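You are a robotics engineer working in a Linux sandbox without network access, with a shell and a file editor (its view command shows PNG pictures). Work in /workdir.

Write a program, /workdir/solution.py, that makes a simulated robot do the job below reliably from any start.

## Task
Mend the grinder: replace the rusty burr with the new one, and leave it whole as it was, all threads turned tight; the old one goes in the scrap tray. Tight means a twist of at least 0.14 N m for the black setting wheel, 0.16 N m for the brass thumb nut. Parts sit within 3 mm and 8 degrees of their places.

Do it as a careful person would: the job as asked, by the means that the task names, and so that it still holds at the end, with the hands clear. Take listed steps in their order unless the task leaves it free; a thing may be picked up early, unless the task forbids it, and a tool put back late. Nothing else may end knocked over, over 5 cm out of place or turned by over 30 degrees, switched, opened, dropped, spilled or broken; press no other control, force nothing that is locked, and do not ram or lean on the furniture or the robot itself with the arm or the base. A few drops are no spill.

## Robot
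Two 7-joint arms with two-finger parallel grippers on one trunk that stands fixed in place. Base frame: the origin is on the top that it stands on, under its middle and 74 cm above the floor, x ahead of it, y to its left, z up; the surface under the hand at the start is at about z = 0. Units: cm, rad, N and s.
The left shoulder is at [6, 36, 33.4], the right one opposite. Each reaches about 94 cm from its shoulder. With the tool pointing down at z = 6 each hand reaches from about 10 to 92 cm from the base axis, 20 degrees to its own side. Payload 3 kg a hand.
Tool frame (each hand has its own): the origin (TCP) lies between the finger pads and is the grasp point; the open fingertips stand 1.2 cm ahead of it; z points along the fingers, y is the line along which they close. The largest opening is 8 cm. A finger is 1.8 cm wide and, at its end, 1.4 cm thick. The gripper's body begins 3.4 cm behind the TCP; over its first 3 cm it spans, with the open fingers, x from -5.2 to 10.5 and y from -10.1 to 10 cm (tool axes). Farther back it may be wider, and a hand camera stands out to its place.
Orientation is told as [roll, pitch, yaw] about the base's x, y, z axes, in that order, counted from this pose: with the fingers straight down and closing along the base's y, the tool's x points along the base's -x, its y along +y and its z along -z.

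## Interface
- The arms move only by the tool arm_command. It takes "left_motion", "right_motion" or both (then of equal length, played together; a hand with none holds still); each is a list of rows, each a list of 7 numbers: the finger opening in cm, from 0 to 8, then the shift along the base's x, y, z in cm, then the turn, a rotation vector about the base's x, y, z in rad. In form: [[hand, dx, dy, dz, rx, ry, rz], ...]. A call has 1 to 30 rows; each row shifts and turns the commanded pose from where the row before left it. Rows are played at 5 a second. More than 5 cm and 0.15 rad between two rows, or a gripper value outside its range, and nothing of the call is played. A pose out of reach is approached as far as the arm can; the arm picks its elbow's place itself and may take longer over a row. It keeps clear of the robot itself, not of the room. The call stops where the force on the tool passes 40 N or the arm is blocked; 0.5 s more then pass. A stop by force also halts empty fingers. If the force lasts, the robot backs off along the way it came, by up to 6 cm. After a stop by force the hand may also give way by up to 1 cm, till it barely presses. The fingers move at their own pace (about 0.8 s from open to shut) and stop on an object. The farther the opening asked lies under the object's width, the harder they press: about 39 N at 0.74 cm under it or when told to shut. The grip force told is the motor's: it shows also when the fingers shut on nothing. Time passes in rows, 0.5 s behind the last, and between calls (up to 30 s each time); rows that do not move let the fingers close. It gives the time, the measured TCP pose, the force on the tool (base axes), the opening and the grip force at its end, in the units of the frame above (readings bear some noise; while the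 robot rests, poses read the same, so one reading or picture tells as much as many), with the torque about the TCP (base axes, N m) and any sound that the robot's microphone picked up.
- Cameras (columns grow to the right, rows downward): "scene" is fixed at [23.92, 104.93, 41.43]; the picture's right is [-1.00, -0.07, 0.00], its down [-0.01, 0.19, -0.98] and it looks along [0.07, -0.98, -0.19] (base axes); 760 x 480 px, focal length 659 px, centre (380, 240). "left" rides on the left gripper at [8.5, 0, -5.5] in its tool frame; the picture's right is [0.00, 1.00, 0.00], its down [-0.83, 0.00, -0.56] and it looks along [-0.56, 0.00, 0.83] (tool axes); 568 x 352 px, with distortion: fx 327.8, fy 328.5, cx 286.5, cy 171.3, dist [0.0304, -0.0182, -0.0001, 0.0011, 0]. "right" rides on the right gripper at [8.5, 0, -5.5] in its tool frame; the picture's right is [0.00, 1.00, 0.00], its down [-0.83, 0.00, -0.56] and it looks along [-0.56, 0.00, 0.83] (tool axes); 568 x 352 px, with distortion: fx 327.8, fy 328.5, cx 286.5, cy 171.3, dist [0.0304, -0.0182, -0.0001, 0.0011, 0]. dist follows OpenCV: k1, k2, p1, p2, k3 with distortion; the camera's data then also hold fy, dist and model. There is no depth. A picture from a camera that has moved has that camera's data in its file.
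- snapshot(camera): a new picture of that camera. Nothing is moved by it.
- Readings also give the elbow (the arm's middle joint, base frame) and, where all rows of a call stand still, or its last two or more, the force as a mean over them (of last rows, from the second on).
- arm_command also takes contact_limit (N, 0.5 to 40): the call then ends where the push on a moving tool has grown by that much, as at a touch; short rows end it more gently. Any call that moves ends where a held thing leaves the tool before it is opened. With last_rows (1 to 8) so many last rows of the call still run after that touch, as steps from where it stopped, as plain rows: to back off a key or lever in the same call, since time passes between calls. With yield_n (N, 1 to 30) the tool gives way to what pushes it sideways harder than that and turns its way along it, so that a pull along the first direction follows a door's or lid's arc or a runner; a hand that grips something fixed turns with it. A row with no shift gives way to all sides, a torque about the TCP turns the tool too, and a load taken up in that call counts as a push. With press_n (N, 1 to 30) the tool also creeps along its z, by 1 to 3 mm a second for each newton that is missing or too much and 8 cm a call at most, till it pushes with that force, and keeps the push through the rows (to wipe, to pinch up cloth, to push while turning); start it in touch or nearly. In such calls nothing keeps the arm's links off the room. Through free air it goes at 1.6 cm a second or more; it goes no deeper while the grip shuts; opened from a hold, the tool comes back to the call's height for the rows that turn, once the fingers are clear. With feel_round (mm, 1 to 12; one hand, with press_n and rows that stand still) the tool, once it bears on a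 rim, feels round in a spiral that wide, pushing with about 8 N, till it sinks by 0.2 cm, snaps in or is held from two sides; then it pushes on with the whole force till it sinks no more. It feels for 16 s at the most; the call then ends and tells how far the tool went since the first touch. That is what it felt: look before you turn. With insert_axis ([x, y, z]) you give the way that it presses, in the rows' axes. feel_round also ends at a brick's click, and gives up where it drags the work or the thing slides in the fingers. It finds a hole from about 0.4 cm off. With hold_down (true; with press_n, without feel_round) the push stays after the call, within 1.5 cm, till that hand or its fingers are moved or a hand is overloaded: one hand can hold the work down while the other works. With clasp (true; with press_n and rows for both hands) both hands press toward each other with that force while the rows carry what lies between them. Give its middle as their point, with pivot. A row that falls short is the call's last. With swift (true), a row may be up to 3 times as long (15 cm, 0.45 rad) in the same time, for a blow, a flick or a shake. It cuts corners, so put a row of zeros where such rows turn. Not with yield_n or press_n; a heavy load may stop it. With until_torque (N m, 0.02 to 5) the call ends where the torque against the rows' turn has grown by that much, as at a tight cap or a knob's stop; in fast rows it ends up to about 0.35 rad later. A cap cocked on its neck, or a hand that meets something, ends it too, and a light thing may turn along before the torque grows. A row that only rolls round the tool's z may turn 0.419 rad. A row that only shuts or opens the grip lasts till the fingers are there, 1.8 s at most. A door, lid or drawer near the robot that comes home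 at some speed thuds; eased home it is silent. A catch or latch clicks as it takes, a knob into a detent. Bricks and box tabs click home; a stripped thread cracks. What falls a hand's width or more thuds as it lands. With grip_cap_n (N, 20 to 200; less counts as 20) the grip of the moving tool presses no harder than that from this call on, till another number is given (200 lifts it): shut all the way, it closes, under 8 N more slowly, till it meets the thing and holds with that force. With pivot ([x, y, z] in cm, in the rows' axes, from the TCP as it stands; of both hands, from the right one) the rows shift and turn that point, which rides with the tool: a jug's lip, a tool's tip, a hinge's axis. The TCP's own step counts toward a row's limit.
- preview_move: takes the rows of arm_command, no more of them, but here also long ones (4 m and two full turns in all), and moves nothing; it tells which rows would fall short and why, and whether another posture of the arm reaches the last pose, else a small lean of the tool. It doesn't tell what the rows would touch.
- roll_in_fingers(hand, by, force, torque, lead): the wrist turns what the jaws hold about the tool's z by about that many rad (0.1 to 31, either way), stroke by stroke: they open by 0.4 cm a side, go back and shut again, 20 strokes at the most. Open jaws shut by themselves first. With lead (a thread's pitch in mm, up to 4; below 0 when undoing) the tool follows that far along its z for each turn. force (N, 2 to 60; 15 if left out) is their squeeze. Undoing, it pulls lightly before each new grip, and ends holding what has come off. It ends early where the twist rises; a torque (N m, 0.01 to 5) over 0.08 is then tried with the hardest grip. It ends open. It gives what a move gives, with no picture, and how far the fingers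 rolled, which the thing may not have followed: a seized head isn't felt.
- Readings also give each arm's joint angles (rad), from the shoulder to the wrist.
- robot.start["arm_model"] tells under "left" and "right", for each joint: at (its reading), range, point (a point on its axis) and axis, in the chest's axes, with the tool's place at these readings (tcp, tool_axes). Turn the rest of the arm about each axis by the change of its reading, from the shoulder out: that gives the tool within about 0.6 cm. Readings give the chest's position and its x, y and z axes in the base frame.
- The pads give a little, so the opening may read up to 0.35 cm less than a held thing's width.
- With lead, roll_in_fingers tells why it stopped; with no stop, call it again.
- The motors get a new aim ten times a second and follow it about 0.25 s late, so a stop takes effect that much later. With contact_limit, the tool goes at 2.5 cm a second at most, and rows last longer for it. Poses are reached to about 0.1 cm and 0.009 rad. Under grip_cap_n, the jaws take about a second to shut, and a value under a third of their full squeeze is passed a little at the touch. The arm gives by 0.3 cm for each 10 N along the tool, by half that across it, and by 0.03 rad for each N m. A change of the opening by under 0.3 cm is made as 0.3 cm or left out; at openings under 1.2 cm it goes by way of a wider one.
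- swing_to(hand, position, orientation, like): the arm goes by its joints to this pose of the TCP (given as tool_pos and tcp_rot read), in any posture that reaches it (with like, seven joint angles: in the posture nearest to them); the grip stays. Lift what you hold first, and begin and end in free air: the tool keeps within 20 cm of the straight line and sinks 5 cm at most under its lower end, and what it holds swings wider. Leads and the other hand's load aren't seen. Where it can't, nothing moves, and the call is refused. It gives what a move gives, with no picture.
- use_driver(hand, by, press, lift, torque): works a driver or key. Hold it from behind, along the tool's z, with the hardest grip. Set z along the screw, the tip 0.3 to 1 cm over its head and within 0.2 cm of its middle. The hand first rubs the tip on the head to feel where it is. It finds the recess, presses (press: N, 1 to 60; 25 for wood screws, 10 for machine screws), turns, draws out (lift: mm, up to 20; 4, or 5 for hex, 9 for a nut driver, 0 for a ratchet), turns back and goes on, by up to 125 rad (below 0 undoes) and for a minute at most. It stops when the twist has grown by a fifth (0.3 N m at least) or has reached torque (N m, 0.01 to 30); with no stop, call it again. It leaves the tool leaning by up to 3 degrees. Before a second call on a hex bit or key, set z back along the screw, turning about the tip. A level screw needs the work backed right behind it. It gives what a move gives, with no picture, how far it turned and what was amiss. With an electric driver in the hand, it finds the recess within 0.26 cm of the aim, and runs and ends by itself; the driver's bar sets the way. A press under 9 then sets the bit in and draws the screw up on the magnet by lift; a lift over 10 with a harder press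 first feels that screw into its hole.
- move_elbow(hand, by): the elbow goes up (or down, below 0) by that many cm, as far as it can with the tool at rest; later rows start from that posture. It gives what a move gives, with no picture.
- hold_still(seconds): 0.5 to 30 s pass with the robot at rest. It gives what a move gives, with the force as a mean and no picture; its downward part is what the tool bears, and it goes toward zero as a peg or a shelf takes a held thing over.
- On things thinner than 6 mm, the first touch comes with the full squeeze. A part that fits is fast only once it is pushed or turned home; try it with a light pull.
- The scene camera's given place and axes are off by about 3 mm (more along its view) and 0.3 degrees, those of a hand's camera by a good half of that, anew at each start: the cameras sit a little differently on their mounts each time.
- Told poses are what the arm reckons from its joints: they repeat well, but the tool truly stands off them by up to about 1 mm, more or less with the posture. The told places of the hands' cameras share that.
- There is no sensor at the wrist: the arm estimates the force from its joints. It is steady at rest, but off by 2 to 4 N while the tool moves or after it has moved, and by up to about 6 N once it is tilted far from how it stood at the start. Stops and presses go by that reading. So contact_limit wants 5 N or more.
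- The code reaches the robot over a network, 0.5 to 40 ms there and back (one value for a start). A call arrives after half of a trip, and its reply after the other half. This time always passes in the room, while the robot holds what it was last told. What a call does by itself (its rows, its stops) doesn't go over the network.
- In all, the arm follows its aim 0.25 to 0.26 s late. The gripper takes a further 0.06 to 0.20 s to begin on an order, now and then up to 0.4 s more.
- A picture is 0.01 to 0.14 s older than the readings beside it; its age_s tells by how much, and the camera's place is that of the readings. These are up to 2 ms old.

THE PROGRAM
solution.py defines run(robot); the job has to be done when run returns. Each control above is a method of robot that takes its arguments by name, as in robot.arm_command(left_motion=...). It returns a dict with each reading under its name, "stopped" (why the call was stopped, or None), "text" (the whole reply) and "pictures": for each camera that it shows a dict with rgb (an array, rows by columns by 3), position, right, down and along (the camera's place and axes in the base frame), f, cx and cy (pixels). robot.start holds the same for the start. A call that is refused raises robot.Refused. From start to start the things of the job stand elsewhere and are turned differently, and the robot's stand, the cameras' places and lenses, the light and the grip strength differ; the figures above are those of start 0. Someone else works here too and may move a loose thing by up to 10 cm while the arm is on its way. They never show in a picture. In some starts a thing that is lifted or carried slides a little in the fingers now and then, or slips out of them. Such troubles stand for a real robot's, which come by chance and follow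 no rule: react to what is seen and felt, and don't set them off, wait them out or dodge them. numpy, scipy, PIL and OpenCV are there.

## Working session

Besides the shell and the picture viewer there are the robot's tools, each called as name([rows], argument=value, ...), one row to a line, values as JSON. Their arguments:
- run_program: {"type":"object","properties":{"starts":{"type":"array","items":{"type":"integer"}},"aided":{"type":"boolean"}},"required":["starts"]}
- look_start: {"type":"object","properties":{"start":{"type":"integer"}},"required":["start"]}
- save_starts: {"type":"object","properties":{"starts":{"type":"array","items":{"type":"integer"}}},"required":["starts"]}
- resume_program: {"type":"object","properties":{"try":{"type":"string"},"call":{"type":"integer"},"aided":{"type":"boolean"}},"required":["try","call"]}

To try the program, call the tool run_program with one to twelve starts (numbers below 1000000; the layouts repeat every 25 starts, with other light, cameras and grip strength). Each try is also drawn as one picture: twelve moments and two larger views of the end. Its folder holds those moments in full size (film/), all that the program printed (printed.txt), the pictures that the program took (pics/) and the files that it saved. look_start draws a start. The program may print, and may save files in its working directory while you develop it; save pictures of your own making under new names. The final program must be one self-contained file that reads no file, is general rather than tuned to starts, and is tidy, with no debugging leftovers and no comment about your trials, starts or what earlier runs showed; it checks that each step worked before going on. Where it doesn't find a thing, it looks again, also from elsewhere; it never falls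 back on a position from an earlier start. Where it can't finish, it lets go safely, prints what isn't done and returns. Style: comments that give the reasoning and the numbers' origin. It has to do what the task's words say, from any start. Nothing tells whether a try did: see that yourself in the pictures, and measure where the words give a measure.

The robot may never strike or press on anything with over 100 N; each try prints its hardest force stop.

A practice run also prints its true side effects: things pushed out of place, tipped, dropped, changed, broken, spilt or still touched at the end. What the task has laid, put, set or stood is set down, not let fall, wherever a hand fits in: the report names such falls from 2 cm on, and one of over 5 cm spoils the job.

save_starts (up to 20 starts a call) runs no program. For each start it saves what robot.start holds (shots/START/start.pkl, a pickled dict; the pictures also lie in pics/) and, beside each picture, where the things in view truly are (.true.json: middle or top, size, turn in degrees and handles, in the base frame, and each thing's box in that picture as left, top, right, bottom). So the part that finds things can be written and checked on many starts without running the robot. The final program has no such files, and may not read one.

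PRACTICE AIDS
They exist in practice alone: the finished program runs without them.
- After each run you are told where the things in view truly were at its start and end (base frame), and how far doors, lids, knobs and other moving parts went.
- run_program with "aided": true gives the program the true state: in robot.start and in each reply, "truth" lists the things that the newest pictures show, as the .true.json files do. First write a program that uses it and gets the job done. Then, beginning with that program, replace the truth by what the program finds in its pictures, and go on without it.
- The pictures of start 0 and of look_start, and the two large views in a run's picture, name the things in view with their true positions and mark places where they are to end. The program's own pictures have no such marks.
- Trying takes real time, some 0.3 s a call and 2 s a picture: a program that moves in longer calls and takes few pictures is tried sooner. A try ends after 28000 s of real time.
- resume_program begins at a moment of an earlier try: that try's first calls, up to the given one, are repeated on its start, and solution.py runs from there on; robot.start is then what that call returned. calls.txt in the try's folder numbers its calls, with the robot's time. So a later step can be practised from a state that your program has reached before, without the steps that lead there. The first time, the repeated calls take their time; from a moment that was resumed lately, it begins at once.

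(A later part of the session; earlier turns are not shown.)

View /workdir/v/m1.png

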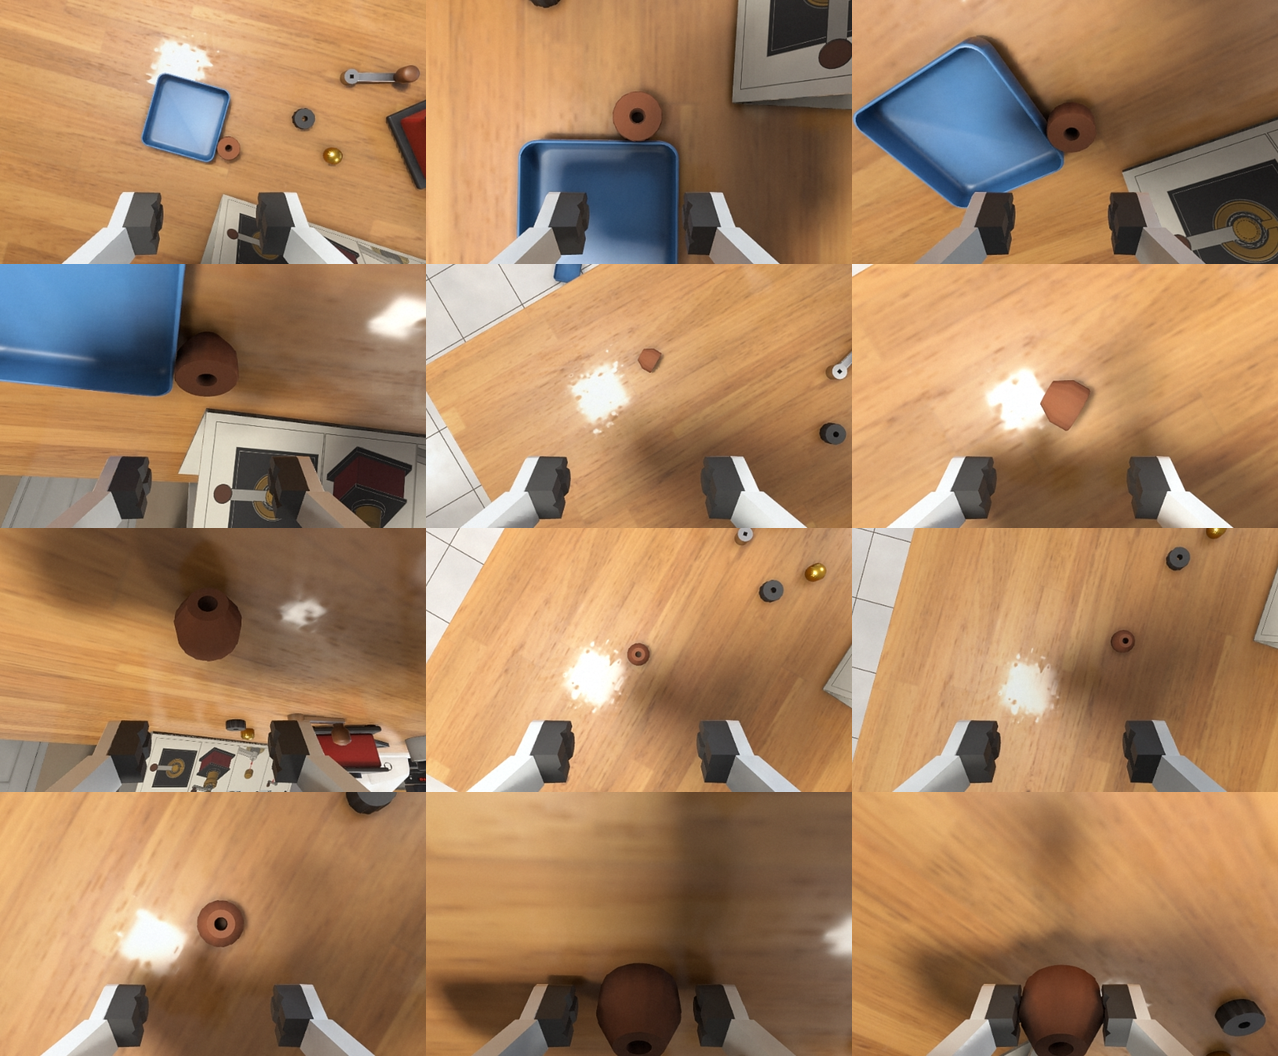

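```bash
cd /workdir; cmp solution.py /tmp/clean_052.py && echo same; wc -l solution.py dev/src/*; sed -n 225,262p runs/052_start158/calls.txt | cut -c1-260; cat runs/052_start158/printed.txt | head -30
```

```text
same
  1940 solution.py
    60 dev/src/a_head.py
   216 dev/src/b_shapes.py
   313 dev/src/c_vision.py
    78 dev/src/cz_table.py
   421 dev/src/d_arm.py
   852 dev/src/e_job.py
  3880 total
225 334.5 s snapshot
226 335.1 s preview_move
227 335.8 s arm_command
228 338.1 s arm_command
229 338.1 s snapshot
230 344.0 s arm_command
231 344.1 s preview_move
232 345.8 s arm_command
233 347.9 s move_elbow
234 348.7 s arm_command
235 348.7 s preview_move
236 348.7 s snapshot
237 349.6 s arm_command
238 352.7 s arm_command
239 353.4 s arm_command
240 354.2 s arm_command
241 354.9 s arm_command
242 360.4 s arm_command
243 361.2 s arm_command
244 389.4 s preview_move
245 390.1 s arm_command
246 393.1 s arm_command
247 393.1 s preview_move
248 394.0 s arm_command
249 396.7 s arm_command
250 397.8 s arm_command
251 399.0 s arm_command
252 399.9 s arm_command
253 400.6 s arm_command
254 401.1 s preview_move
255 402.7 s arm_command
256 405.0 s arm_command
257 405.0 s snapshot
258 406.1 s preview_move
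259 407.0 s arm_command
260 408.6 s arm_command
261 408.6 s snapshot
262 408.9 s preview_move
Trying again: the rusty burr slipped out of the fingers.
Trying again: the rusty burr needs a fresh look.
Trying again: the rusty burr needs a fresh look.
Trying again: the scrap tray is not where it was.
Stopped: the scrap tray is nowhere to be seen.  Not done: put the rusty burr in the tray; put on the new burr; put on the hopper; put on the setting wheel tight; put on the crank; put on the thumb nut tight; check the work.
```

```bash
cd /workdir; sed -n 1,520p dev/src/e_job.py
```

```text
# ------------------------------------------------------------------------------------------------
# The job
# ------------------------------------------------------------------------------------------------

YAWS = np.arange(24) * TURN / 24
STRAIGHT_DOWN = np.radians(34)  # the lean at which a hand's camera looks straight down
SLIDE = 2.0  # the farthest that a part can slide down the fingers and still be held
TRIES = 16  # for bringing one part to one place; relays and rightings count too
SEEN = 0.4  # edges suit the right pose by 0.45 to 0.8, and bare table by under 0.35
LUMP = 0.5  # a part scores 0.6 or more as a lump, the table's grain and other things' edges under 0.4
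KNOWN = 0.58  # edges and colour together, of a part that is searched for
FOUND = 0.95  # find() gives a thing over 1.0 in its right place, and under 0.9 elsewhere


class Job:
    def __init__(self, robot):
        self.robot = robot
        self.arms = [Arm(robot, 'left'), Arm(robot, 'right')]
        self.grinder, self.tray, self.board = Thing('grinder', BODY), Thing('scrap tray', TRAY), Thing('board', BOARD)
        self.parts = make_parts()
        self.nut, self.crank, self.wheel, self.hopper, self.rusty, self.new = self.parts
        self.table = None
        self.missing = []  # things that are to be searched for
        self.bumps = []  # spots on which the part in hand has touched down too early
        self.working = None  # the arm that is out over the table
        self.mechanic = None  # the arm that works on the stack from above

    def steps(self):
        stack = [self.nut, self.crank, self.wheel, self.hopper]
        yield 'find the things', self.survey
        for part in stack:
            yield f'take off the {part.name}', lambda part=part: self.bring(part, self.table_poses)
        yield 'put the rusty burr in the tray', lambda: self.bring(self.rusty, self.tray_poses)
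        for part in [self.new] + stack[::-1]:
            yield f'put on the {part.name}' + ' tight' * (part.pitch > 0), lambda part=part: self.bring(part, self.shaft_poses)
        yield 'check the work', self.check

    def other(self, arm):
        return self.arms[arm is self.arms[0]]

    # -- where things are

    def restack(self):
        """Make the grinder's shape carry the parts that are on it, and give those their places."""
        self.grinder.shape = BODY
        for part in self.parts:
            if part.mounted:
                self.grinder.shape = self.grinder.shape.carrying(part.shape, part.seat + part.rise)
                if self.grinder.place is not None:
                    part.stand(self.grinder.place + (part.seat + part.rise) * UP, self.grinder.yaw)

    def things(self, *but):
        """What is known to stand about."""
        away = self.missing + [arm.load for arm in self.arms]
        loose = [part for part in self.parts if not part.mounted and part not in away]
        return [thing for thing in (self.grinder, self.tray, self.board, *loose)
                if thing.place is not None and thing not in but]

    def on_floor(self, spots):
        """The spots, each at the level of what stands there."""
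        spots = spots * [1, 1, 0]
        for thing, half, level in ((self.board, 4.6, 0.6), (self.tray, 5.2, 0.4), (self.grinder, 5.5, 7.04)):
            spots[np.abs((spots - thing.place) @ thing.turn)[:, :2].max(1) < half, 2] = level
        return spots

    def clutter(self, *but):
        """Points on all that stands about."""
        return np.vstack([thing.world(thing.shape.cloud) for thing in self.things(*but)] + [self.table.walls])

    def room(self, arm, opening, *but, load=None):
        balls = np.vstack([np.pad(self.clutter(*but, load), ((0, 0), (0, 1))), trunk_balls(arm, self.other(arm))])
        return Room(arm, balls, opening, load)

    # -- moving about

    def travel(self, arm, goal):
        """Take the hand to a pose by a short way that is clear; False if there is none."""
        arm.raise_elbow()
        route = Route(arm, self.room(arm, arm.span if arm.load else arm.opening, load=arm.load), goal)
        for corners in itertools.chain(itertools.islice(route.plain(), 8), itertools.islice(route.winding(), 3)):
            legs = [arm.arc(a, b) for a, b in zip(corners, corners[1:]) if not a.near(b)]
            if legs and not arm.can_play(sum(legs, [])):
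                continue
            for leg in legs:
                if not arm.play(leg):
                    raise Lost(f'the {arm.side} arm met something on its way')
                arm.raise_elbow()
            return True
        return False

    def travel_to_best(self, arm, poses, rise):
        """Go to above the first of the poses that can be reached, and give that pose."""
        for pose in poses[:12]:
            above = pose.at_height(rise(pose.tcp[2]))
            if self.travel(arm, above) and arm.can_play(arm.line(pose, 3.0)):
                return pose
        raise NoWay(f'the {arm.side} arm finds no way there')

    def swing(self, arm, stations):
        """Take an empty hand, high up, through stations given as bearing and reach from its shoulder."""
        for bearing, reach in stations:
            if not self.travel(arm, arm.from_polar(reach, bearing, HIGH + 2, bearing)):
                raise Stuck(f'the {arm.side} arm cannot swing round')

    def rest(self, arm):
        """Swing an arm round, folded, and unfold it with its back to the grinder.

        The shoulder is much broader than deep, so that leaves the other hand the most room.
        """
        away = arm.outward * np.clip(np.pi + arm.outward * arm.bearing(self.grinder.place), 1.6, 2.4)
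        ahead = -0.25 * arm.outward
        if abs(arm.reading('joint angles')[2]) > TURN / 4:  # the shoulder has its back to the hand, and would run out of range
            self.swing(arm, [(ahead, 60)])
            arm.stretch_out(ahead, HIGH + 2)
        self.swing(arm, [(ahead, 30), (away, 30)])
        arm.stretch_out(away, HIGH + 2)

    def use(self, arm):
        if arm is not self.working:
            self.rest(self.working)
            self.swing(arm, [(arm.bearing(arm.tcp), 30), (-0.25 * arm.outward, 30)])
            self.working = arm

    # -- choosing how to hold and where to put

    @staticmethod
    def ranked(arm, rated):
        """The usable ones of (merit, pose) pairs, best first.

        Less turning of the wrist breaks ties, and a pose at which something has gone wrong loses ground.
        """
        doubts = lambda pose: sum(apart(pose.tcp, bad.tcp) < 2 and abs(pose.yaw - bad.yaw) < 0.4 for bad in arm.mishaps)
        rated = [(merit - 0.15 * abs(pose.yaw - arm.pose.yaw) - doubts(pose), pose) for merit, pose in rated if merit > -np.inf]
        return [pose for _, pose in sorted(rated, key=lambda pair: -pair[0])]

    def stroke(self, arm, part):
        """The longest range of yaws through which the hand can turn a threaded part."""
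        room = self.room(arm, part.opening, self.grinder)
        tcp = self.grinder.place + (part.seat + part.grip) * UP
        yaws = arm.middle_yaw(tcp) + np.linspace(-2.5, 2.5, 51)
        runs, count = ndimage.label([room.clearance(Pose(tcp, yaw)) > 1.0 for yaw in yaws])
        if not count:
            raise NoWay(f'there is no room to turn the {part.name}')
        return yaws[runs == np.argmax(np.bincount(runs)[1:]) + 1][[0, -1]]

    def rate_grasps(self, arm, part, for_shaft):
        """(merit, pose) pairs for gripping a part; for_shaft, only in ways with which it can go on there."""
        if part.mounted and part.pitch:  # best at the beginning of a stroke
            return [(-yaw, Pose(part.place + part.grip * UP, yaw)) for yaw in np.linspace(*self.stroke(arm, part), 5)]
        under = self.grinder if part.mounted else self.board if apart(part.place, self.board.place) < 7 else None
        # The palm would meet the shaft's top, so a burr goes on and off it in a leaning hand.
        # Otherwise the hand leans only to keep away from something close by.
        leans = [part.lean] if part.mounted or for_shaft else [0.0, -0.3, 0.4, 0.8]
        rated = [] if part.fallen else self.rate_upright(arm, part, self.room(arm, part.opening, part, under), leans)
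        if for_shaft:
            at_shaft = None
            for index, (merit, pose) in enumerate(rated):
                if part.holds or at_shaft is None:
                    part.hold(pose)
                    at_shaft = max(merit for merit, _ in self.rate_shaft(arm, part))
                rated[index] = min(merit, at_shaft) + 0.5 * merit, pose
        elif not rated and not part.mounted:
            rated = [(merit - 4, pose) for merit, pose in self.rate_anyhow(arm, part, self.room(arm, part.opening, under))]
        return rated

    @staticmethod
    def rate_upright(arm, part, room, leans):
        """Grasps of an upright part about its axis."""
        rated = []
        for lean, hold in itertools.product(leans, part.holds or YAWS):
            on_board = 0.3 < part.place[2] < 1  # which has a rim
            height = max(part.grip, hand_depth(Pose(UP, 0.0, lean).turn[2]) + 0.25 * on_board)
            pose = arm.make_pose(part.place + height * UP, part.yaw - hold, lean)
            merit = room.merit(pose) - (3 + 2 * abs(lean)) * (lean != leans[0])
            if part.shape is CRANK:  # best squarely across the bar, with the knob away from the camera
                merit -= 4 * abs(wrap(hold, np.pi)) + 3 * (np.cos(hold) < 0)
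            if merit > -np.inf:
                rated.append((merit, pose))
        return rated

    @staticmethod
    def rate_anyhow(arm, part, room, quarters=range(4), skews=(0.0, -0.25, 0.25, -0.5, 0.5)):
        """Grasps of a part as it lies, rated by how far leaning the other way then raises it.

        Gripped across its axis it goes from its side to upright, or from upside down to its side.
        Gripped by its ends it stays as it lies, but can be taken out of a tight place.
        """
        x, y, z = part.turn[:, 2]
        floor = part.world(part.shape.extremes)[:, 2].min()
        rated = []
        for quarter, askew in itertools.product(quarters, skews):
            yaw = np.arctan2(y, x) + quarter * TURN / 4 + askew
            handles = part.handles if quarter % 2 == 0 or abs(z) > 0.95 else [part.shape.corners[0].mean(0) * UP]
            for handle, lean in itertools.product(handles, np.linspace(*LEANS, 19)):
                turn = Pose(UP, yaw, lean).turn
                tcp = part.world(handle) - 0.4 * turn[:, 2]  # toward the fingertips, where the hand is freer to lean
                lift = max(floor + hand_depth(turn[2]) + 0.15 * (floor > 0.3) - tcp[2], 0)
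                pose = arm.make_pose(tcp + lift * UP, yaw, lean)
                merit = room.merit(pose) if lift < 0.35 else -np.inf
                if merit > -np.inf:
                    part.hold(pose)
                    merit -= 8 * max(landing_leans(part)[1][0], 0.2) + 0.5 * abs(lean - 0.3) + 4 * abs(askew) * (abs(z) < 0.95)
                    rated.append((merit, pose))
        return rated

    def seated(self, arm, part, yaw, height):
        """The pose in which the hand holds a part upright on the shaft's line, at that height."""
        lean = part.upright_lean()
        if part.holds:  # the part's own yaw counts, so the hand's follows from it
            ahead = Pose(UP, 0.0, lean).turn @ part.in_hand[1][:, 0]
            yaw = self.grinder.yaw - np.arctan2(ahead[1], ahead[0])
        return arm.make_pose(self.grinder.place + height * UP - Pose(UP, yaw, lean).turn @ part.in_hand[0], yaw, lean)

    def rate_shaft(self, arm, part):
        room = self.room(arm, part.width + 1, self.grinder, load=part)
        poses = [self.seated(arm, part, yaw, part.seat + part.entry) for yaw in ([0.0] if part.holds else YAWS)]
        return [(min(room.merit(pose), room.merit(pose.shifted((SHAFT_TOP - part.seat - 6) * UP)) if part.lean else np.inf), pose)
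                for pose in poses]

    def shaft_poses(self, arm, part):
        return self.ranked(arm, self.rate_shaft(arm, part))

    @staticmethod
    def landing(arm, part, spot, yaw, lean):
        """The pose in which the held part, or else the hand, just comes down to a spot."""
        turn = Pose(UP, yaw, lean).turn
        offset = np.append(turn[:2] @ part.in_hand[0], -max(part.depth(turn[2]), hand_depth(turn[2])))
        return arm.make_pose(spot - offset, yaw, lean)

    def tray_poses(self, arm, part):
        """A leaning hand is low at its back; so near the rim it leans less, and the burr rocks upright."""
        room = self.room(arm, part.width + 1, load=part)
        rated = []
        for lean in {round(np.clip(part.upright_lean(), 0, most), 2) for most in (0.0, 0.3, 0.55)}:
            for yaw in self.tray.yaw + YAWS:
                pose = self.landing(arm, part, self.tray.place + 0.4 * UP, yaw, lean)
                rated.append((room.merit(pose) + lean, pose))
        return self.ranked(arm, rated)

    def table_poses(self, arm, part, heir=None):
        """Poses that stand a part on free table near the grinder, where the heir can take it up for the shaft."""
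        heir = heir or (self.mechanic if not part.lean else arm)
        spots = self.table.cells[ndimage.binary_erosion(self.table.top, iterations=4)]
        away = lambda point: np.hypot(*(spots - point).T[:2])
        scores = 0.5 * np.minimum(self.table.gap(spots), 14) - 0.25 * np.maximum(away(self.grinder.place), 19)
        scores -= 0.2 * np.maximum(20 - spots[:, 0], 0)  # the nooks between the robot's feet are near the table's edge
        for user in {arm, heir}:
            scores -= 0.4 * np.maximum(np.abs(away(user.shoulder) - 50) - 12, 0)
        # The gripper is 21 cm long: count room up to 11 cm from all that stands about, and 14 from the robot.
        bounds = [(thing.world(thing.shape.cloud.mean(0)), np.ptp(thing.shape.cloud[:, 0]) / 2, 11) for thing in self.things(part)]
        bounds += [(np.zeros(3), 7, 14)] + [(user.shoulder, 11, 14) for user in self.arms] + [(spot, 2, 2) for spot in self.bumps]
        for middle, radius, plenty in bounds:
            scores += np.where(away(middle) > radius + 5, 0.4 * np.minimum(away(middle) - radius, plenty), -np.inf)
        room, heirs_room = self.room(arm, part.opening, load=part), self.room(heir, part.opening, part)
        leans = np.unique(landing_leans(part)[0][:3 if part.tumbled else 1])
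        retraced = heir is arm and abs(part.lean - leans[0]) < 0.1 and not part.tumbled  # taken up as it is put down
        rated, good = [], 0
        for index, lean in itertools.product(peaks(scores, spots, 70, 4.0), leans):
            poses = [self.landing(arm, part, spots[index], yaw, lean) for yaw in YAWS]
            handles = spots[index] + [pose.turn @ part.in_hand[1] @ part.handles[0] for pose in poses]  # the crank's is far out
            poses = self.ranked(arm, [(room.merit(pose), pose) for pose, gap in zip(poses, self.table.gap(handles)) if gap > 4])
            for _ in range(2 if retraced else 4):
                if poses:
                    outlook = 0.0 if retraced else self.outlook(heir, heirs_room, part, poses[0])
                    rated.append((scores[index] + room.merit(poses[0]) + outlook, poses[0]))
                    good += outlook > -4
                    poses = [pose for pose in poses if abs(pose.yaw - poses[0].yaw) > 0.7]
            if good >= 12 * len(leans) or len(rated) >= 150:
                break
        return self.ranked(arm, rated)

    def outlook(self, arm, room, part, pose):
        """How upright a part that is let go of at a pose ends, and how well an arm could take it up.

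        The third best grasp counts, as the robot may refuse some.
        """
        part = replace(part)
        part.follow(pose)
        bonus = 8 * part.tumbled - 3 * part.tilt  # less can be asked of a part that has fallen
        part.come_to_rest(part.place * [1, 1, 0])
        if part.fallen:
            rated = [(merit - 4, pose) for merit, pose in self.rate_anyhow(arm, part, room, (0, 2), (0.0,))]
        else:
            rated = self.rate_upright(arm, part, room, [part.lean])
        return sorted([-25.0] * 3 + [merit for merit, _ in rated])[-3] + bonus - 6 * part.tilt

    def choose(self, part, goal, barred):
        """The arm that takes a part on, its grasps, and where it puts the part.

        If no arm reaches both the part and the goal, one stands it down for the other;
        and a fallen part is stood up first.
        """
        first = self.working if part.lean else self.mechanic
        arms = sorted(self.arms, key=lambda arm: arm is not first)
        for arm in arms if not part.fallen else ():
            if (arm, 'take') in barred or (arm, 'put') in barred or (goal == self.shaft_poses and not part.lean and arm is not first):
                continue
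            grasps = self.ranked(arm, self.rate_grasps(arm, part, goal == self.shaft_poses))
            if grasps:
                part.hold(grasps[0])
                if goal(arm, part):
                    return arm, grasps, goal
        rated = {arm: self.rate_grasps(arm, part, False) for arm in arms if (arm, 'take') not in barred}
        if any(rated.values()):
            arm = max(rated, key=lambda arm: max([-np.inf] + [merit for merit, _ in rated[arm]]) + 3 * (arm is first))
            turn = Pose(UP, 0.0, part.lean).turn
            part.in_hand = -part.grip * turn[2], turn.T  # as it will be held once it stands elsewhere
            heirs = [heir for heir in arms[::-1] if (heir, 'put') not in barred and goal(heir, replace(part, tumbled=False))]
            heir = self.mechanic if self.mechanic in heirs or not heirs else heirs[0]
            return arm, self.ranked(arm, rated[arm]), lambda *how: self.table_poses(*how, heir)
        raise Stuck(f'no hand can get at the {part.name}')

    # -- taking and putting

    def bring(self, part, goal):
        """Take a part from wherever it is to the goal, starting afresh when something is amiss."""
        barred = set()  # what the robot has refused, though the rough model of the arms allows it
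        for arm in self.arms:
            arm.mishaps = []
        for _ in range(TRIES):
            try:
                self.recover(barred)
                if self.is_at(part, goal):
                    return
                arm, grasps, target = self.choose(part, goal, barred)
                self.use(arm)
                self.take(arm, part, grasps)
                barred -= {(arm, 'take') for arm in self.arms}
                if target == self.shaft_poses:
                    return self.put_on_shaft(arm, part)
                self.set_down(arm, part, target)
            except Lost as trouble:
                print(f'Trying again: {trouble}.')
                self.working.mishaps.append(self.working.pose)
                if isinstance(trouble, NoWay):
                    barred.add((self.working, 'put' if self.working.load else 'take'))
                elif trouble.thing and trouble.thing not in self.missing:
                    self.missing.append(trouble.thing)
        raise Stuck(f'the {part.name} did not get there in {TRIES} tries')

    def is_at(self, part, goal):
        """Whether a part, as last seen, stands on the table or lies in the tray, if that is the goal."""
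        if part.mounted or goal == self.shaft_poses:
            return False
        level = self.on_floor(part.place[None])[0, 2]
        return level == 0.4 if goal == self.tray_poses else level < 1 and not part.fallen

    def recover(self, barred):
        """Stand down what the hand still holds, and search for what is missing."""
        arm = self.working
        self.stand_down(arm, self.other(arm) if (arm, 'put') in barred else None)
        if self.missing:
            self.withdraw(arm)
        while self.missing:
            self.search(self.missing[-1])
            self.missing.pop()

    def withdraw(self, arm):
        """Open the fingers and lift them over the parts on the table, or over the stack if they are at it."""
        arm.open(min(max(arm.opening, arm.reading('width') + 1.0, 4.0), 8.0))
        at_shaft = self.grinder.place is not None and apart(arm.tcp, self.grinder.place) < 8 and arm.tcp[2] > self.hopper.seat
        arm.move(arm.pose.at_height(max(arm.pose.tcp[2], SHAFT_TOP + 4.2 if at_shaft else 9.0)), 1.5)

    def stand_down(self, arm, heir=None):
        if arm.load:
            self.draw_off(arm)
            self.set_down(arm, arm.load, lambda *how: self.table_poses(*how, heir))

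    def reach_for(self, arm, part, grasps):
        """Bring the open fingers round a part.  It may be moved at any time, so look till the last."""
        arm.open(part.opening)
        watched = self.grinder if part.mounted else part
        grasp = self.travel_to_best(arm, grasps, lambda z: max(z + 4, SHAFT_TOP + 4.2) if part.mounted else z + 6)
        place, turn = part.place, part.turn
        for rise in (arm.pose.tcp[2] - grasp.tcp[2], 0.0):
            if not rise and not arm.move(pose, 0.5, contact_limit=8) and arm.tcp[2] > pose.tcp[2] + 0.15:
                raise Lost(f'the fingers met something on their way to the {part.name}', part)
            if rise or not part.fallen:  # the fingers may hide a part that lies, and it need not be gripped exactly
                self.see(arm, watched)
            swing = Rotation.from_matrix(part.turn @ turn.T).as_rotvec()[2] * (not part.round)
            pose = Pose(part.place + turn_about(UP, swing) @ (grasp.tcp - place), grasp.yaw + swing, grasp.lean).at_height(grasp.tcp[2])
            if apart(pose.tcp, grasp.tcp) > 1.0 or abs(swing) > 0.25:
                raise Lost(f'the {part.name} has moved')
            if rise:
                arm.move(pose.shifted(rise * UP))
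        arm.settle(pose)

    def take(self, arm, part, grasps):
        self.reach_for(arm, part, grasps)
        part.hold(arm)
        if part.mounted and part.pitch:
            self.unscrew(arm, part)
        else:
            arm.grip(part)
        arm.load = part
        part.hold(arm)
        if not part.tumbled:
            part.in_hand[0][1] = 0.0  # the fingers have centred it
        part.mounted = False
        self.restack()
        if self.by_shaft(part):  # also one that has fallen onto it
            self.draw_off(arm)
        else:
            arm.shift(3 * UP)

    def by_shaft(self, part):
        """Whether a part is so near the shaft's line that it may be round it; the hopper's foot is 3.8 cm wide inside."""
        return apart(part.place, self.grinder.place) < 2.5

    def draw_off(self, arm):
        """Lift the load till it is clear of the shaft, gently, for the grinder stands loose."""
        arm.load.follow(arm)
        rise = SHAFT_TOP + SLIDE - arm.load.place[2]
        if rise <= 0 or not self.by_shaft(arm.load):
            return
        start = arm.pose
        for count in range(1, 13):
            if arm.move(arm.pose.at_height(start.tcp[2] + rise), 0.5, contact_limit=10):
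                return
            # A hole that is a millimetre off catches under the shaft's square: back off and try beside, in a spiral.
            arm.move(start.shifted(0.045 * np.sqrt(count) * heading(2.4 * count)).at_height(arm.tcp[2] - 0.3))
        raise Stuck(f'the {arm.load.name} sticks on the shaft')

    def set_down(self, arm, part, goal):
        pose = self.travel_to_best(arm, goal(arm, part), lambda z: z + 5)
        if goal == self.tray_poses:
            place = self.tray.place
            self.see(arm, self.tray)
            if apart(place, self.tray.place) > 1.0:
                pose = self.travel_to_best(arm, goal(arm, part), lambda z: z + 5)
        arm.move(pose.shifted(SLIDE * UP))
        # Go down by feel, if need be till the fingers touch; a stop well above the floor is tried again.
        up = pose.turn[2]
        beyond = max(part.depth(up) - hand_depth(up) + 0.4, 0.0)
        for _ in range(2):
            arm.move(pose.shifted(-beyond * UP), 0.2, contact_limit=6)
            early = arm.tcp[2] - pose.tcp[2]
            if early < 0.4:
                break
        if early > 1.0:  # it has slid far down the fingers, or something lies there: allow for both
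            part.in_hand[0][:] -= early * up
            self.bumps.append(pose.tcp)
            arm.shift(4 * UP)
            raise Lost(f'the {part.name} touches down too early')
        self.bumps = []
        part.follow(arm)
        arm.release()
        arm.shift(6 * UP)
        part.come_to_rest(self.on_floor(part.place[None])[0])
        if part.tumbled:
            raise Lost(f'the {part.name} needs a fresh look', part)
        self.see(arm, part)

    def put_on_shaft(self, arm, part):
        self.travel_to_best(arm, self.shaft_poses(arm, part), lambda z: z + SHAFT_TOP + SLIDE - part.seat - part.entry)
        for _ in range(3):
            self.line_up(arm, part)
            if self.push_home(arm, part):
                break
            self.draw_off(arm)
        else:
            raise Lost(f'the {part.name} does not go on the shaft', part)
        part.follow(arm)
        if part is self.wheel and part.place[2] < part.seat + part.entry / 2:
            part.turn_over()
            part.hold(arm)
            raise Lost('the setting wheel slides over its thread, so it is upside down')
        arm.release()
        part.mounted, part.rise = True, part.entry
        self.restack()
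        if part.pitch:
            self.screw_down(arm, part)
        self.withdraw(arm)

    def line_up(self, arm, part):
        """Hold the load's hole 0.5 cm over the shaft, judging both in the same picture."""
        for gap in (0.9, 0.5):
            self.see_load(arm, part)
            goal = self.seated(arm, part, arm.pose.yaw, SHAFT_TOP + gap)
            if apart(goal.tcp, arm.tcp) > 2.0:
                raise Lost('the grinder has moved', self.grinder)
            arm.settle(Pose(goal.tcp, arm.pose.yaw + wrap(goal.yaw - arm.pose.yaw), goal.lean))

    def push_home(self, arm, part):
        """Lower the load along the shaft by feel; True once it is at its height."""
        part.follow(arm)
        home = arm.tcp[2] - (part.place[2] - self.grinder.place[2] - part.seat - part.entry)
        tip = home + SHAFT_TOP - part.seat - part.entry
        for _ in range(4):
            # Short rows where it may touch, at the tip and at its seat: a stop comes 0.25 s late.
            heights = [arm.pose.tcp[2]]
            while heights[-1] > home - 0.35:
                heights.append(heights[-1] - (0.4 if home + 0.9 < heights[-1] < tip - 0.5 else 0.15))
            arm.play([arm.pose.at_height(z) for z in heights], contact_limit=6)
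            if arm.tcp[2] < home + 0.3:
                return True
            arm.feel_down(3 if part.lean else 2, 6)
            if arm.tcp[2] < home + 0.15:
                return True
        return False

    # -- threads

    def turning_range(self, arm, part):
        """The yaws between which the open hand, now round the part, can really roll."""
        ends = []
        for end in self.stroke(arm, part):
            while abs(end - arm.pose.yaw) > 0.2 and not arm.can_play(arm.line(Pose(arm.pose.tcp, end), 3.0)):
                end -= 0.2 * np.sign(end - arm.pose.yaw)
            ends.append(end)
        if ends[1] - ends[0] < 0.8:
            raise NoWay(f'there is no room to turn the {part.name}')
        return ends

    def unscrew(self, arm, part):
        """Turn a part off its thread, stroke by stroke, and end holding it."""
        first, last = self.turning_range(arm, part)
        thread = part.entry / part.pitch * TURN
        base, turned = arm.pose.tcp[2] - part.rise, thread * part.rise / part.entry
        height = lambda angle: base + part.entry * min(angle / thread, 1.0)
```

```bash
cd /workdir; sed -n 520,852p dev/src/e_job.py
```

```text
        height = lambda angle: base + part.entry * min(angle / thread, 1.0)
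        while turned < 2.5 * thread:
            arm.open(part.width + 1.0)
            arm.roll(first)
            arm.grip(part)
            turned += last - first
            arm.roll(last, height(turned) - arm.pose.tcp[2])
            part.rise = height(turned) - base
            if turned > thread:
                # A 0.3 cm pull meets 7 N or more while the thread holds (the arm's give), else none.
                pull, z = arm.reading('ft_force')[2], arm.tcp[2]
                arm.shift(0.3 * UP)
                if pull - arm.reading('ft_force')[2] < 4.5 and arm.tcp[2] > z + 0.15:
                    part.place = np.append(part.place[:2], arm.tcp[2] - part.grip)
                    return
                arm.shift(-0.3 * UP)
        raise Stuck(f'the {part.name} does not come off its thread')

    def twist(self, arm, part, angle, squeeze, drop=0.0):
        """Turn a part on by an angle and give the twist at the end.

        The arm's estimate of the twist is off by up to 0.2 N m, but by the same amount as long as
        it rests; so the reading after the fingers have let go is taken from the one before.
        """
        arm.grip(part, squeeze)
        arm.roll(arm.pose.yaw - angle, -drop)
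        loaded = arm.reading('moment')[2]
        arm.open(part.width + 1.0)
        return loaded - arm.reading('moment')[2]

    def screw_down(self, arm, part, longest=TURN):
        """Turn a part down its thread till it is tight; the first stroke is that long at most."""
        self.see(arm, self.grinder)
        home = self.grinder.place + (part.seat + part.grip) * UP
        arm.settle(Pose(home + part.rise * UP, arm.pose.yaw))
        last, first = self.turning_range(arm, part)
        thread = part.entry / part.pitch * TURN
        turned, twists = thread * (1 - part.rise / part.entry), []
        # A reading of the twist scatters by 0.06 N m, so ask for two that lie well over the mark.
        while sum(twist > (1.5 if len(twists) < 14 else 1.25) * part.tight for twist in twists) < 2:
            if turned > 2 * thread or len(twists) > 30:
                raise Lost(f'the {part.name} does not come tight on its thread')
            # Long strokes till a turn and a half before the seat, then shorter ones; the shortest once it resists.
            angle = min(0.25 if twists else max(thread - 1.5 * TURN - turned, 1.2), first - last, longest)
            longest *= 1.25
            if arm.pose.yaw - angle < last - 0.01:
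                arm.roll(first)
            turned += angle
            drop = arm.pose.tcp[2] - home[2] - part.entry * max(0.9 - turned / thread, 0.0)
            twist = self.twist(arm, part, angle, part.squeeze if len(twists) < 7 else 60.0, drop)
            if twists or twist > 0.11:
                twists.append(twist)
            if len(twists) > 3 and np.mean(twists[-3:]) < 0.06:
                twists = []  # a false alarm: it runs freely
        part.rise = 0.0
        self.restack()
        print(f'The {part.name} is tight, at {max(twists):.2f} N m.')

    # -- looking

    def see(self, arm, thing, view=None):
        """Look at a thing from where the hand is, and set its place right."""
        view, place, turn = view or arm.look(), thing.place, thing.turn
        others = self.things(thing)
        if arm.load:
            arm.load.follow(arm)
            others.append(arm.load)
        slack = slack_of(1.0, 0.0 if thing.round else 0.15)
        starts = [(place + shift, turn) for shift in grid((0, 0), 1.0, 0.5)]  # small rims are only met from close by
        if fit(thing, [view], slack, others) < SEEN and fit_best(thing, [view], starts, slack / 2, others) < SEEN:
            thing.place, thing.turn = place, turn
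            raise Lost(f'the {thing.name} is not where it was', thing)
        self.restack()

    def see_load(self, arm, part):
        """Set right where the part sits in the fingers, and where the grinder stands under it."""
        view = arm.look()
        part.follow(arm)
        place, (x, y, _) = part.place, arm.turn.T
        # It cannot move sideways between the fingers; but it seems to, by as much as the camera sits off its told place.
        sideways = 0.05 if arm is self.mechanic else 0.35
        slack = np.array([[*0.5 * x, 0, 0, 0], [*sideways * y, 0, 0, 0], *slack_of(0.0, 0.0 if part.round else 0.2)])
        tipping = 0.08 * np.append(np.cross(y, place - arm.tcp), y)
        # One picture cannot tell a slide along the fingers from one across them: a part that has slid is gripped anew.
        if fit(part, [view], np.vstack([slack, tipping])) < SEEN or np.linalg.norm(np.cross(part.place - place, y)) > 0.25:
            raise Lost(f'the {part.name} has slid in the fingers')
        part.follow(arm)
        fit(part, [view], slack)
        part.hold(arm)
        self.see(arm, self.grinder, view)

    def look_at(self, arm, point, distance, lean, swing=0.0):
        """A list of one picture with the point in its middle, or of none if the hand cannot get there."""
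        room = self.room(arm, arm.opening)
        # The camera's place and line of sight in the tool's axes, from the task.
        target = np.array([8.5, 0, -5.5]) + distance * np.array([-0.56, 0, 0.83])
        rated = []
        for yaw, less in itertools.product(YAWS, (0.0, 0.3, -0.3)):
            pose = arm.make_pose(point - Pose(UP, yaw, lean - less).turn @ target, yaw, lean - less)
            rated.append((room.merit(pose) - 5 * abs(less) - 0.7 * abs(abs(pose.yaw - arm.pose.yaw) - swing), pose))
        return next(([arm.look()] for pose in self.ranked(arm, rated)[:4] if self.travel(arm, pose)), [])

    def overviews(self, arm, near):
        """Pictures from above, one by one: of a place, and then of the table round it."""
        rings = near + np.vstack([circle(20, 0, count=8), circle(42, 0, count=12)])
        for station in (near, near, *rings[self.table.gap(rings) > 2]):
            yield from self.look_at(arm, station, 38, STRAIGHT_DOWN, 1.2 * (station is near))

    def search(self, thing):
        """Find a thing that has been moved or has fallen, with one hand's camera and then the other's."""
        if thing in self.parts and thing.mounted:
            thing = self.grinder
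        near = thing.place * [1, 1, 0]
        if thing in self.parts and self.by_shaft(thing) and self.is_on_shaft(thing):
            return
        for arm in (self.working, self.other(self.working)):
            self.use(arm)
            if (self.search_part if thing in self.parts else self.search_stand)(arm, thing, near):
                return
        raise Stuck(f'the {thing.name} is nowhere to be seen')

    def is_on_shaft(self, part):
        """Whether a part that slipped over the shaft has slid down it; the hand is still above."""
        view = self.working.look()
        part.stand(self.grinder.place + (part.seat + part.entry) * UP, part.yaw)
        edges = fit(part, [view], slack_of(0.15, 0.0 if part.round else 0.3, 0.3), [self.grinder])
        part.mounted, part.rise = edges > SEEN + 0.1 and colour_share(part, [view]) > 0.3, part.entry
        self.restack()
        return part.mounted

    def search_stand(self, arm, thing, near):
        """Find the grinder, the tray or the board; each looks alike from four sides."""
        yaw = thing.yaw
        views = []
        for view in self.overviews(arm, near):
            views.append(view)
            if find(thing, views, grid(near, 14, 1.5), level_turns(TURN / 4), self.things(thing)) > FOUND:
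                thing.stand(thing.place, yaw + wrap(thing.yaw - yaw, TURN / 4))
                self.restack()
                return True
            thing.stand(near, yaw)
        return False

    def lumps(self, part, views, spots):
        """How much the pictures suggest that a part lies on each of the spots."""
        known = [other for other in self.parts if other.mounted or other in self.things(part)]
        middles, found, seen = spots + 0.43 * part.width * UP, 0.0, 0.1
        for view in views:
            scores, shown = lump_scores(view, middles, part, known)
            shown *= ~view.hidden(middles, [self.grinder]) & ~self.table.hides(view.camera()[0], middles)
            found, seen = found + shown * scores, seen + shown
        return found / seen

    def search_part(self, arm, part, near):
        """Find a loose part: go over each lump on the table that is no known thing, and see if it is that."""
        spots = grid(near, 60, 0.5)
        beside = np.abs((spots - self.grinder.place) @ self.grinder.turn)[:, :2].max(1)
        possible = (self.table.gap(spots) > 0.5) & (np.abs(beside - 6) > 0.8)  # not in a wall, nor on the grinder's edge
        for post, radius in [(np.zeros(3), 5)] + [(other.shoulder, 9) for other in self.arms]:
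            possible &= np.hypot(*(spots - post).T[:2]) > radius
        spots, views = self.on_floor(spots[possible]), []
        for view in self.overviews(arm, near):
            views.append(view)
            scores = self.lumps(part, views, spots)
            for spot in [spots[index] for index in peaks(scores, spots, 2, part.width) if scores[index] > LUMP]:
                close = sum((self.look_at(arm, spot + UP, 18, lean) or self.look_at(arm, spot + UP, 27, lean)
                             for lean in (STRAIGHT_DOWN, 0.0)), [])
                about = np.linalg.norm(spots - spot, axis=1) < 0.7 * part.width
                again = self.lumps(part, close + views[-1:], spots[about])
                if close and again.max() > LUMP and self.identify(part, close, spots[about][np.argmax(again)]):
                    return True
                spots = spots[~about]
        return False

    def identify(self, part, views, spot):
        """Whether the lump on a spot is that part; if so, note how it lies."""
        for view in views:
            view.blank_edges(self.things(part))
        trial = replace(part)
        propped = np.linalg.norm(self.clutter(part) - spot, axis=1).min() < np.ptp(part.shape.cloud[:, 0])
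        edges = recognise(trial, views, spot, self.things(part, self.tray, self.board), bool(propped))
        if edges < SEEN or edges + 0.3 * colour_share(trial, views) < KNOWN:
            return False
        if part is self.wheel and trial.turn[:, 2] @ part.turn[:, 2] < 0:
            trial.turn_over()  # its faces look alike, so they are taken to point as they last did
        if part is self.hopper and not trial.fallen:  # only its bridge shows its yaw, and that looks alike from both ends
            spins = [(trial.place, turn_about(UP, part.yaw + angle)) for angle in np.linspace(-1.5, 1.5, 21)]
            fit_best(trial, views, spins, slack_of(0.02, 0.1))
        part.place, part.turn = trial.place, trial.turn
        return True

    def survey(self):
        """Photograph the table with both hands from high up, and from further stations till all is found."""
        for arm in self.arms:
            arm.opening = 8.0
            arm.move(arm.pose.at_height(HIGH))
        stations = [(30, 24, HIGH, 0.15, 0.17), (26, 15, 40, 0.0, STRAIGHT_DOWN),  # x, y, z, yaw and lean of the left hand
                    (38, 30, HIGH, 0.6, 0.4), (40, 16, HIGH, -0.3, 0.3), (30, 18, 40, 0.4, 0.4)]
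        views = []
        for count, (x, y, z, yaw, lean) in enumerate(stations):
            for arm in sorted(self.arms, key=lambda arm: -arm.outward * arm.tcp[1]):  # the one with the freer way first
                arm.play(arm.arc(arm.pose, Pose(np.array([x, arm.outward * y, z], float), arm.outward * yaw, lean)))
            views += [arm.look() for arm in self.arms]
            if count and self.read_survey(views) and (not self.missing or count == len(stations) - 1):
                break
        else:
            raise Stuck('the grinder, the tray and the board of spares do not all show')
        # Turning the hand needs the arm half stretched, so the one farther from the grinder works on it.
        self.mechanic = min(self.arms, key=lambda arm: abs(apart(arm.shoulder, self.grinder.place) - 56))
        self.rest(self.other(self.mechanic))
        self.working = self.mechanic
        if not self.calibrate(self.mechanic):
            self.search(self.grinder)
            self.use(self.mechanic)
            if not self.calibrate(self.mechanic):
                raise Stuck('the grinder does not show where it was found')

    def read_survey(self, views):
        """Place the things by the pictures; True if the three large ones show well."""
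        self.table = Table(views)
        stands = self.grinder, self.tray, self.board
        self.grinder.shape = BODY.carrying(HOPPER, self.hopper.seat).carrying(NUT, self.nut.seat)
        merits = [find(thing, views, self.table.places(2), level_turns(TURN / 4), stands[:count])
                  for count, thing in enumerate(stands)]
        self.restack()
        self.find_crank_side(views)
        on_board = [(place, np.eye(3)) for place in grid(self.board.place, 4.2, 0.7, 0.6)]
        self.missing = [self.new] * int(fit_best(self.new, views, on_board, slack_of(0.6), [self.grinder]) < SEEN)
        self.table.wall_in(self.things(), [(0, 0)] + [arm.shoulder for arm in self.arms])
        return min(merits) > FOUND

    def find_crank_side(self, views):
        """The body looks alike from four sides; its yaw is to be that of the side with the crank."""
        poses = [(self.grinder.place, turn @ self.grinder.turn) for turn in level_turns(TURN, TURN / 4)]
        fit_best(self.grinder, views, poses, slack_of(0.2, 0.03))
        self.restack()

    def calibrate(self, arm):
        """Look at the grinder from all round; True if the views agree, which they do only with the camera's true mount."""
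        first, last = self.stroke(arm, self.nut)
        views = []
        for z, share in ((27, 0.75), (27, 0.25), (21, 1.0), (21, 0.5), (21, 0.0)):
            if self.travel(arm, Pose(self.grinder.place + z * UP, first + share * (last - first))):
                views.append(arm.look())
        for size in (1.0, 0.3):
            if not views or fit(self.grinder, views, slack_of(size, size / 5), learn_mount=True) < SEEN - 0.1 * size:
                arm.mount[:] = 0.0
                return False
        self.restack()
        return True

    def inspect(self, arm):
        """Look the stack over from two sides, and give the angle by which the crank is out of line."""
        arm.open(8.0)
        views = sum((self.look_at(arm, self.wheel.place, 24, 0.0, swing) for swing in (0.0, 1.5)), [])
        if fit(self.grinder, views, slack_of(0.3, 0.05)) < SEEN:
            raise Stuck('the grinder does not look whole')
        stack = [part for part in self.parts if part.mounted]
        self.grinder.shape = BODY  # its yaw is to come from the body alone
        fit(self.grinder, views, slack_of(0.05, 0.04), stack)
        self.restack()
        for part in (self.hopper, self.nut, self.crank):  # the burr and the wheel lie hidden under these
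            quality = fit(part, views, slack_of(0.02, 0.0 if part.round else 0.2, 0.4), stack)
            if quality < SEEN or abs(part.place[2] - part.seat) > 0.3:  # the task allows 3 mm
                raise Stuck(f'the {part.name} does not sit in its place')
        askew = wrap(self.crank.yaw - self.grinder.yaw)
        self.restack()
        return askew

    def tighten_nut(self, arm, longest):
        self.reach_for(arm, self.nut, self.ranked(arm, self.rate_grasps(arm, self.nut, False)))
        self.screw_down(arm, self.nut, longest)
        self.withdraw(arm)

    def straighten_crank(self, arm):
        """Turn the crank back with the nut tight, for screwing that down anew would drag it askew again.

        The nut goes along by those few degrees, so it gets all that the fingers can give before,
        and is tried afterwards with strokes just long enough to build up the twist.
        """
        self.tighten_nut(arm, 0.5)
        askew = self.inspect(arm)
        crank = replace(self.crank, turn=turn_about(UP, askew) @ self.crank.turn)
        room = self.room(arm, crank.opening, self.grinder)
        # The farther out it is held, the less force it takes: by the knob if there is room, else across the bar.
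        poses = [arm.make_pose(crank.world(crank.handles[0]), yaw) for yaw in YAWS]
        poses += [arm.make_pose(crank.world(np.array([x, 0, crank.grip])), crank.yaw + hold) for x in (2.6, 3.5, 4.4) for hold in (0, np.pi)]
        poses = self.ranked(arm, [(room.merit(pose) + 2 * apart(pose.tcp, crank.place), pose) for pose in poses])
        arm.open(crank.opening)
        pose = self.travel_to_best(arm, poses, lambda z: SHAFT_TOP + 4.5)
        arm.settle(pose)
        arm.grip(crank if apart(pose.tcp, crank.place) > 5 else replace(crank, width=1.28))
        back = -askew - 0.04 * np.sign(askew)  # the arm and the pads give by a degree, and trying the nut takes another
        arm.settle(Pose(crank.place + turn_about(UP, back) @ (pose.tcp - crank.place), pose.yaw + back))
        self.withdraw(arm)
        self.tighten_nut(arm, 0.04)

    def check(self):
        """The crank's square hole has 7 degrees of play, and the nut may drag it through that as it comes down."""
        arm = self.mechanic
        self.use(arm)
        for tries_left in range(3, -1, -1):
            askew = self.inspect(arm)
            if abs(askew) * self.crank.handles[0][0] < 0.3:  # even the knob is within the task's 3 mm
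                return
            if tries_left:
                self.straighten_crank(arm)
        raise Stuck(f'the crank stays {abs(np.degrees(askew)):.0f} degrees out of line')

    def let_go(self):
        """Leave things safe: stand down whatever is held, if need be right below, and lift the hands clear."""
        def lower(arm):
            if arm.load:
                arm.move(arm.pose.at_height(1.5), 0.4, contact_limit=6)

        for arm, action in itertools.product(self.arms, (self.stand_down, lower, self.withdraw)):
            try:
                action(arm)
            except (Lost, Stuck, self.robot.Refused) as trouble:
                print(f'While letting go: {trouble}.')


def run(robot):
    job = Job(robot)
    steps = list(job.steps())
    for done, (_, step) in enumerate(steps):
        try:
            step()
        except Exception as trouble:  # whatever it is, nothing is to be left hanging in the fingers
            job.let_go()
            print(f'Stopped: {trouble}.  Not done: ' + '; '.join(name for name, _ in steps[done:]) + '.')
            return
    print('The grinder is mended.')
```

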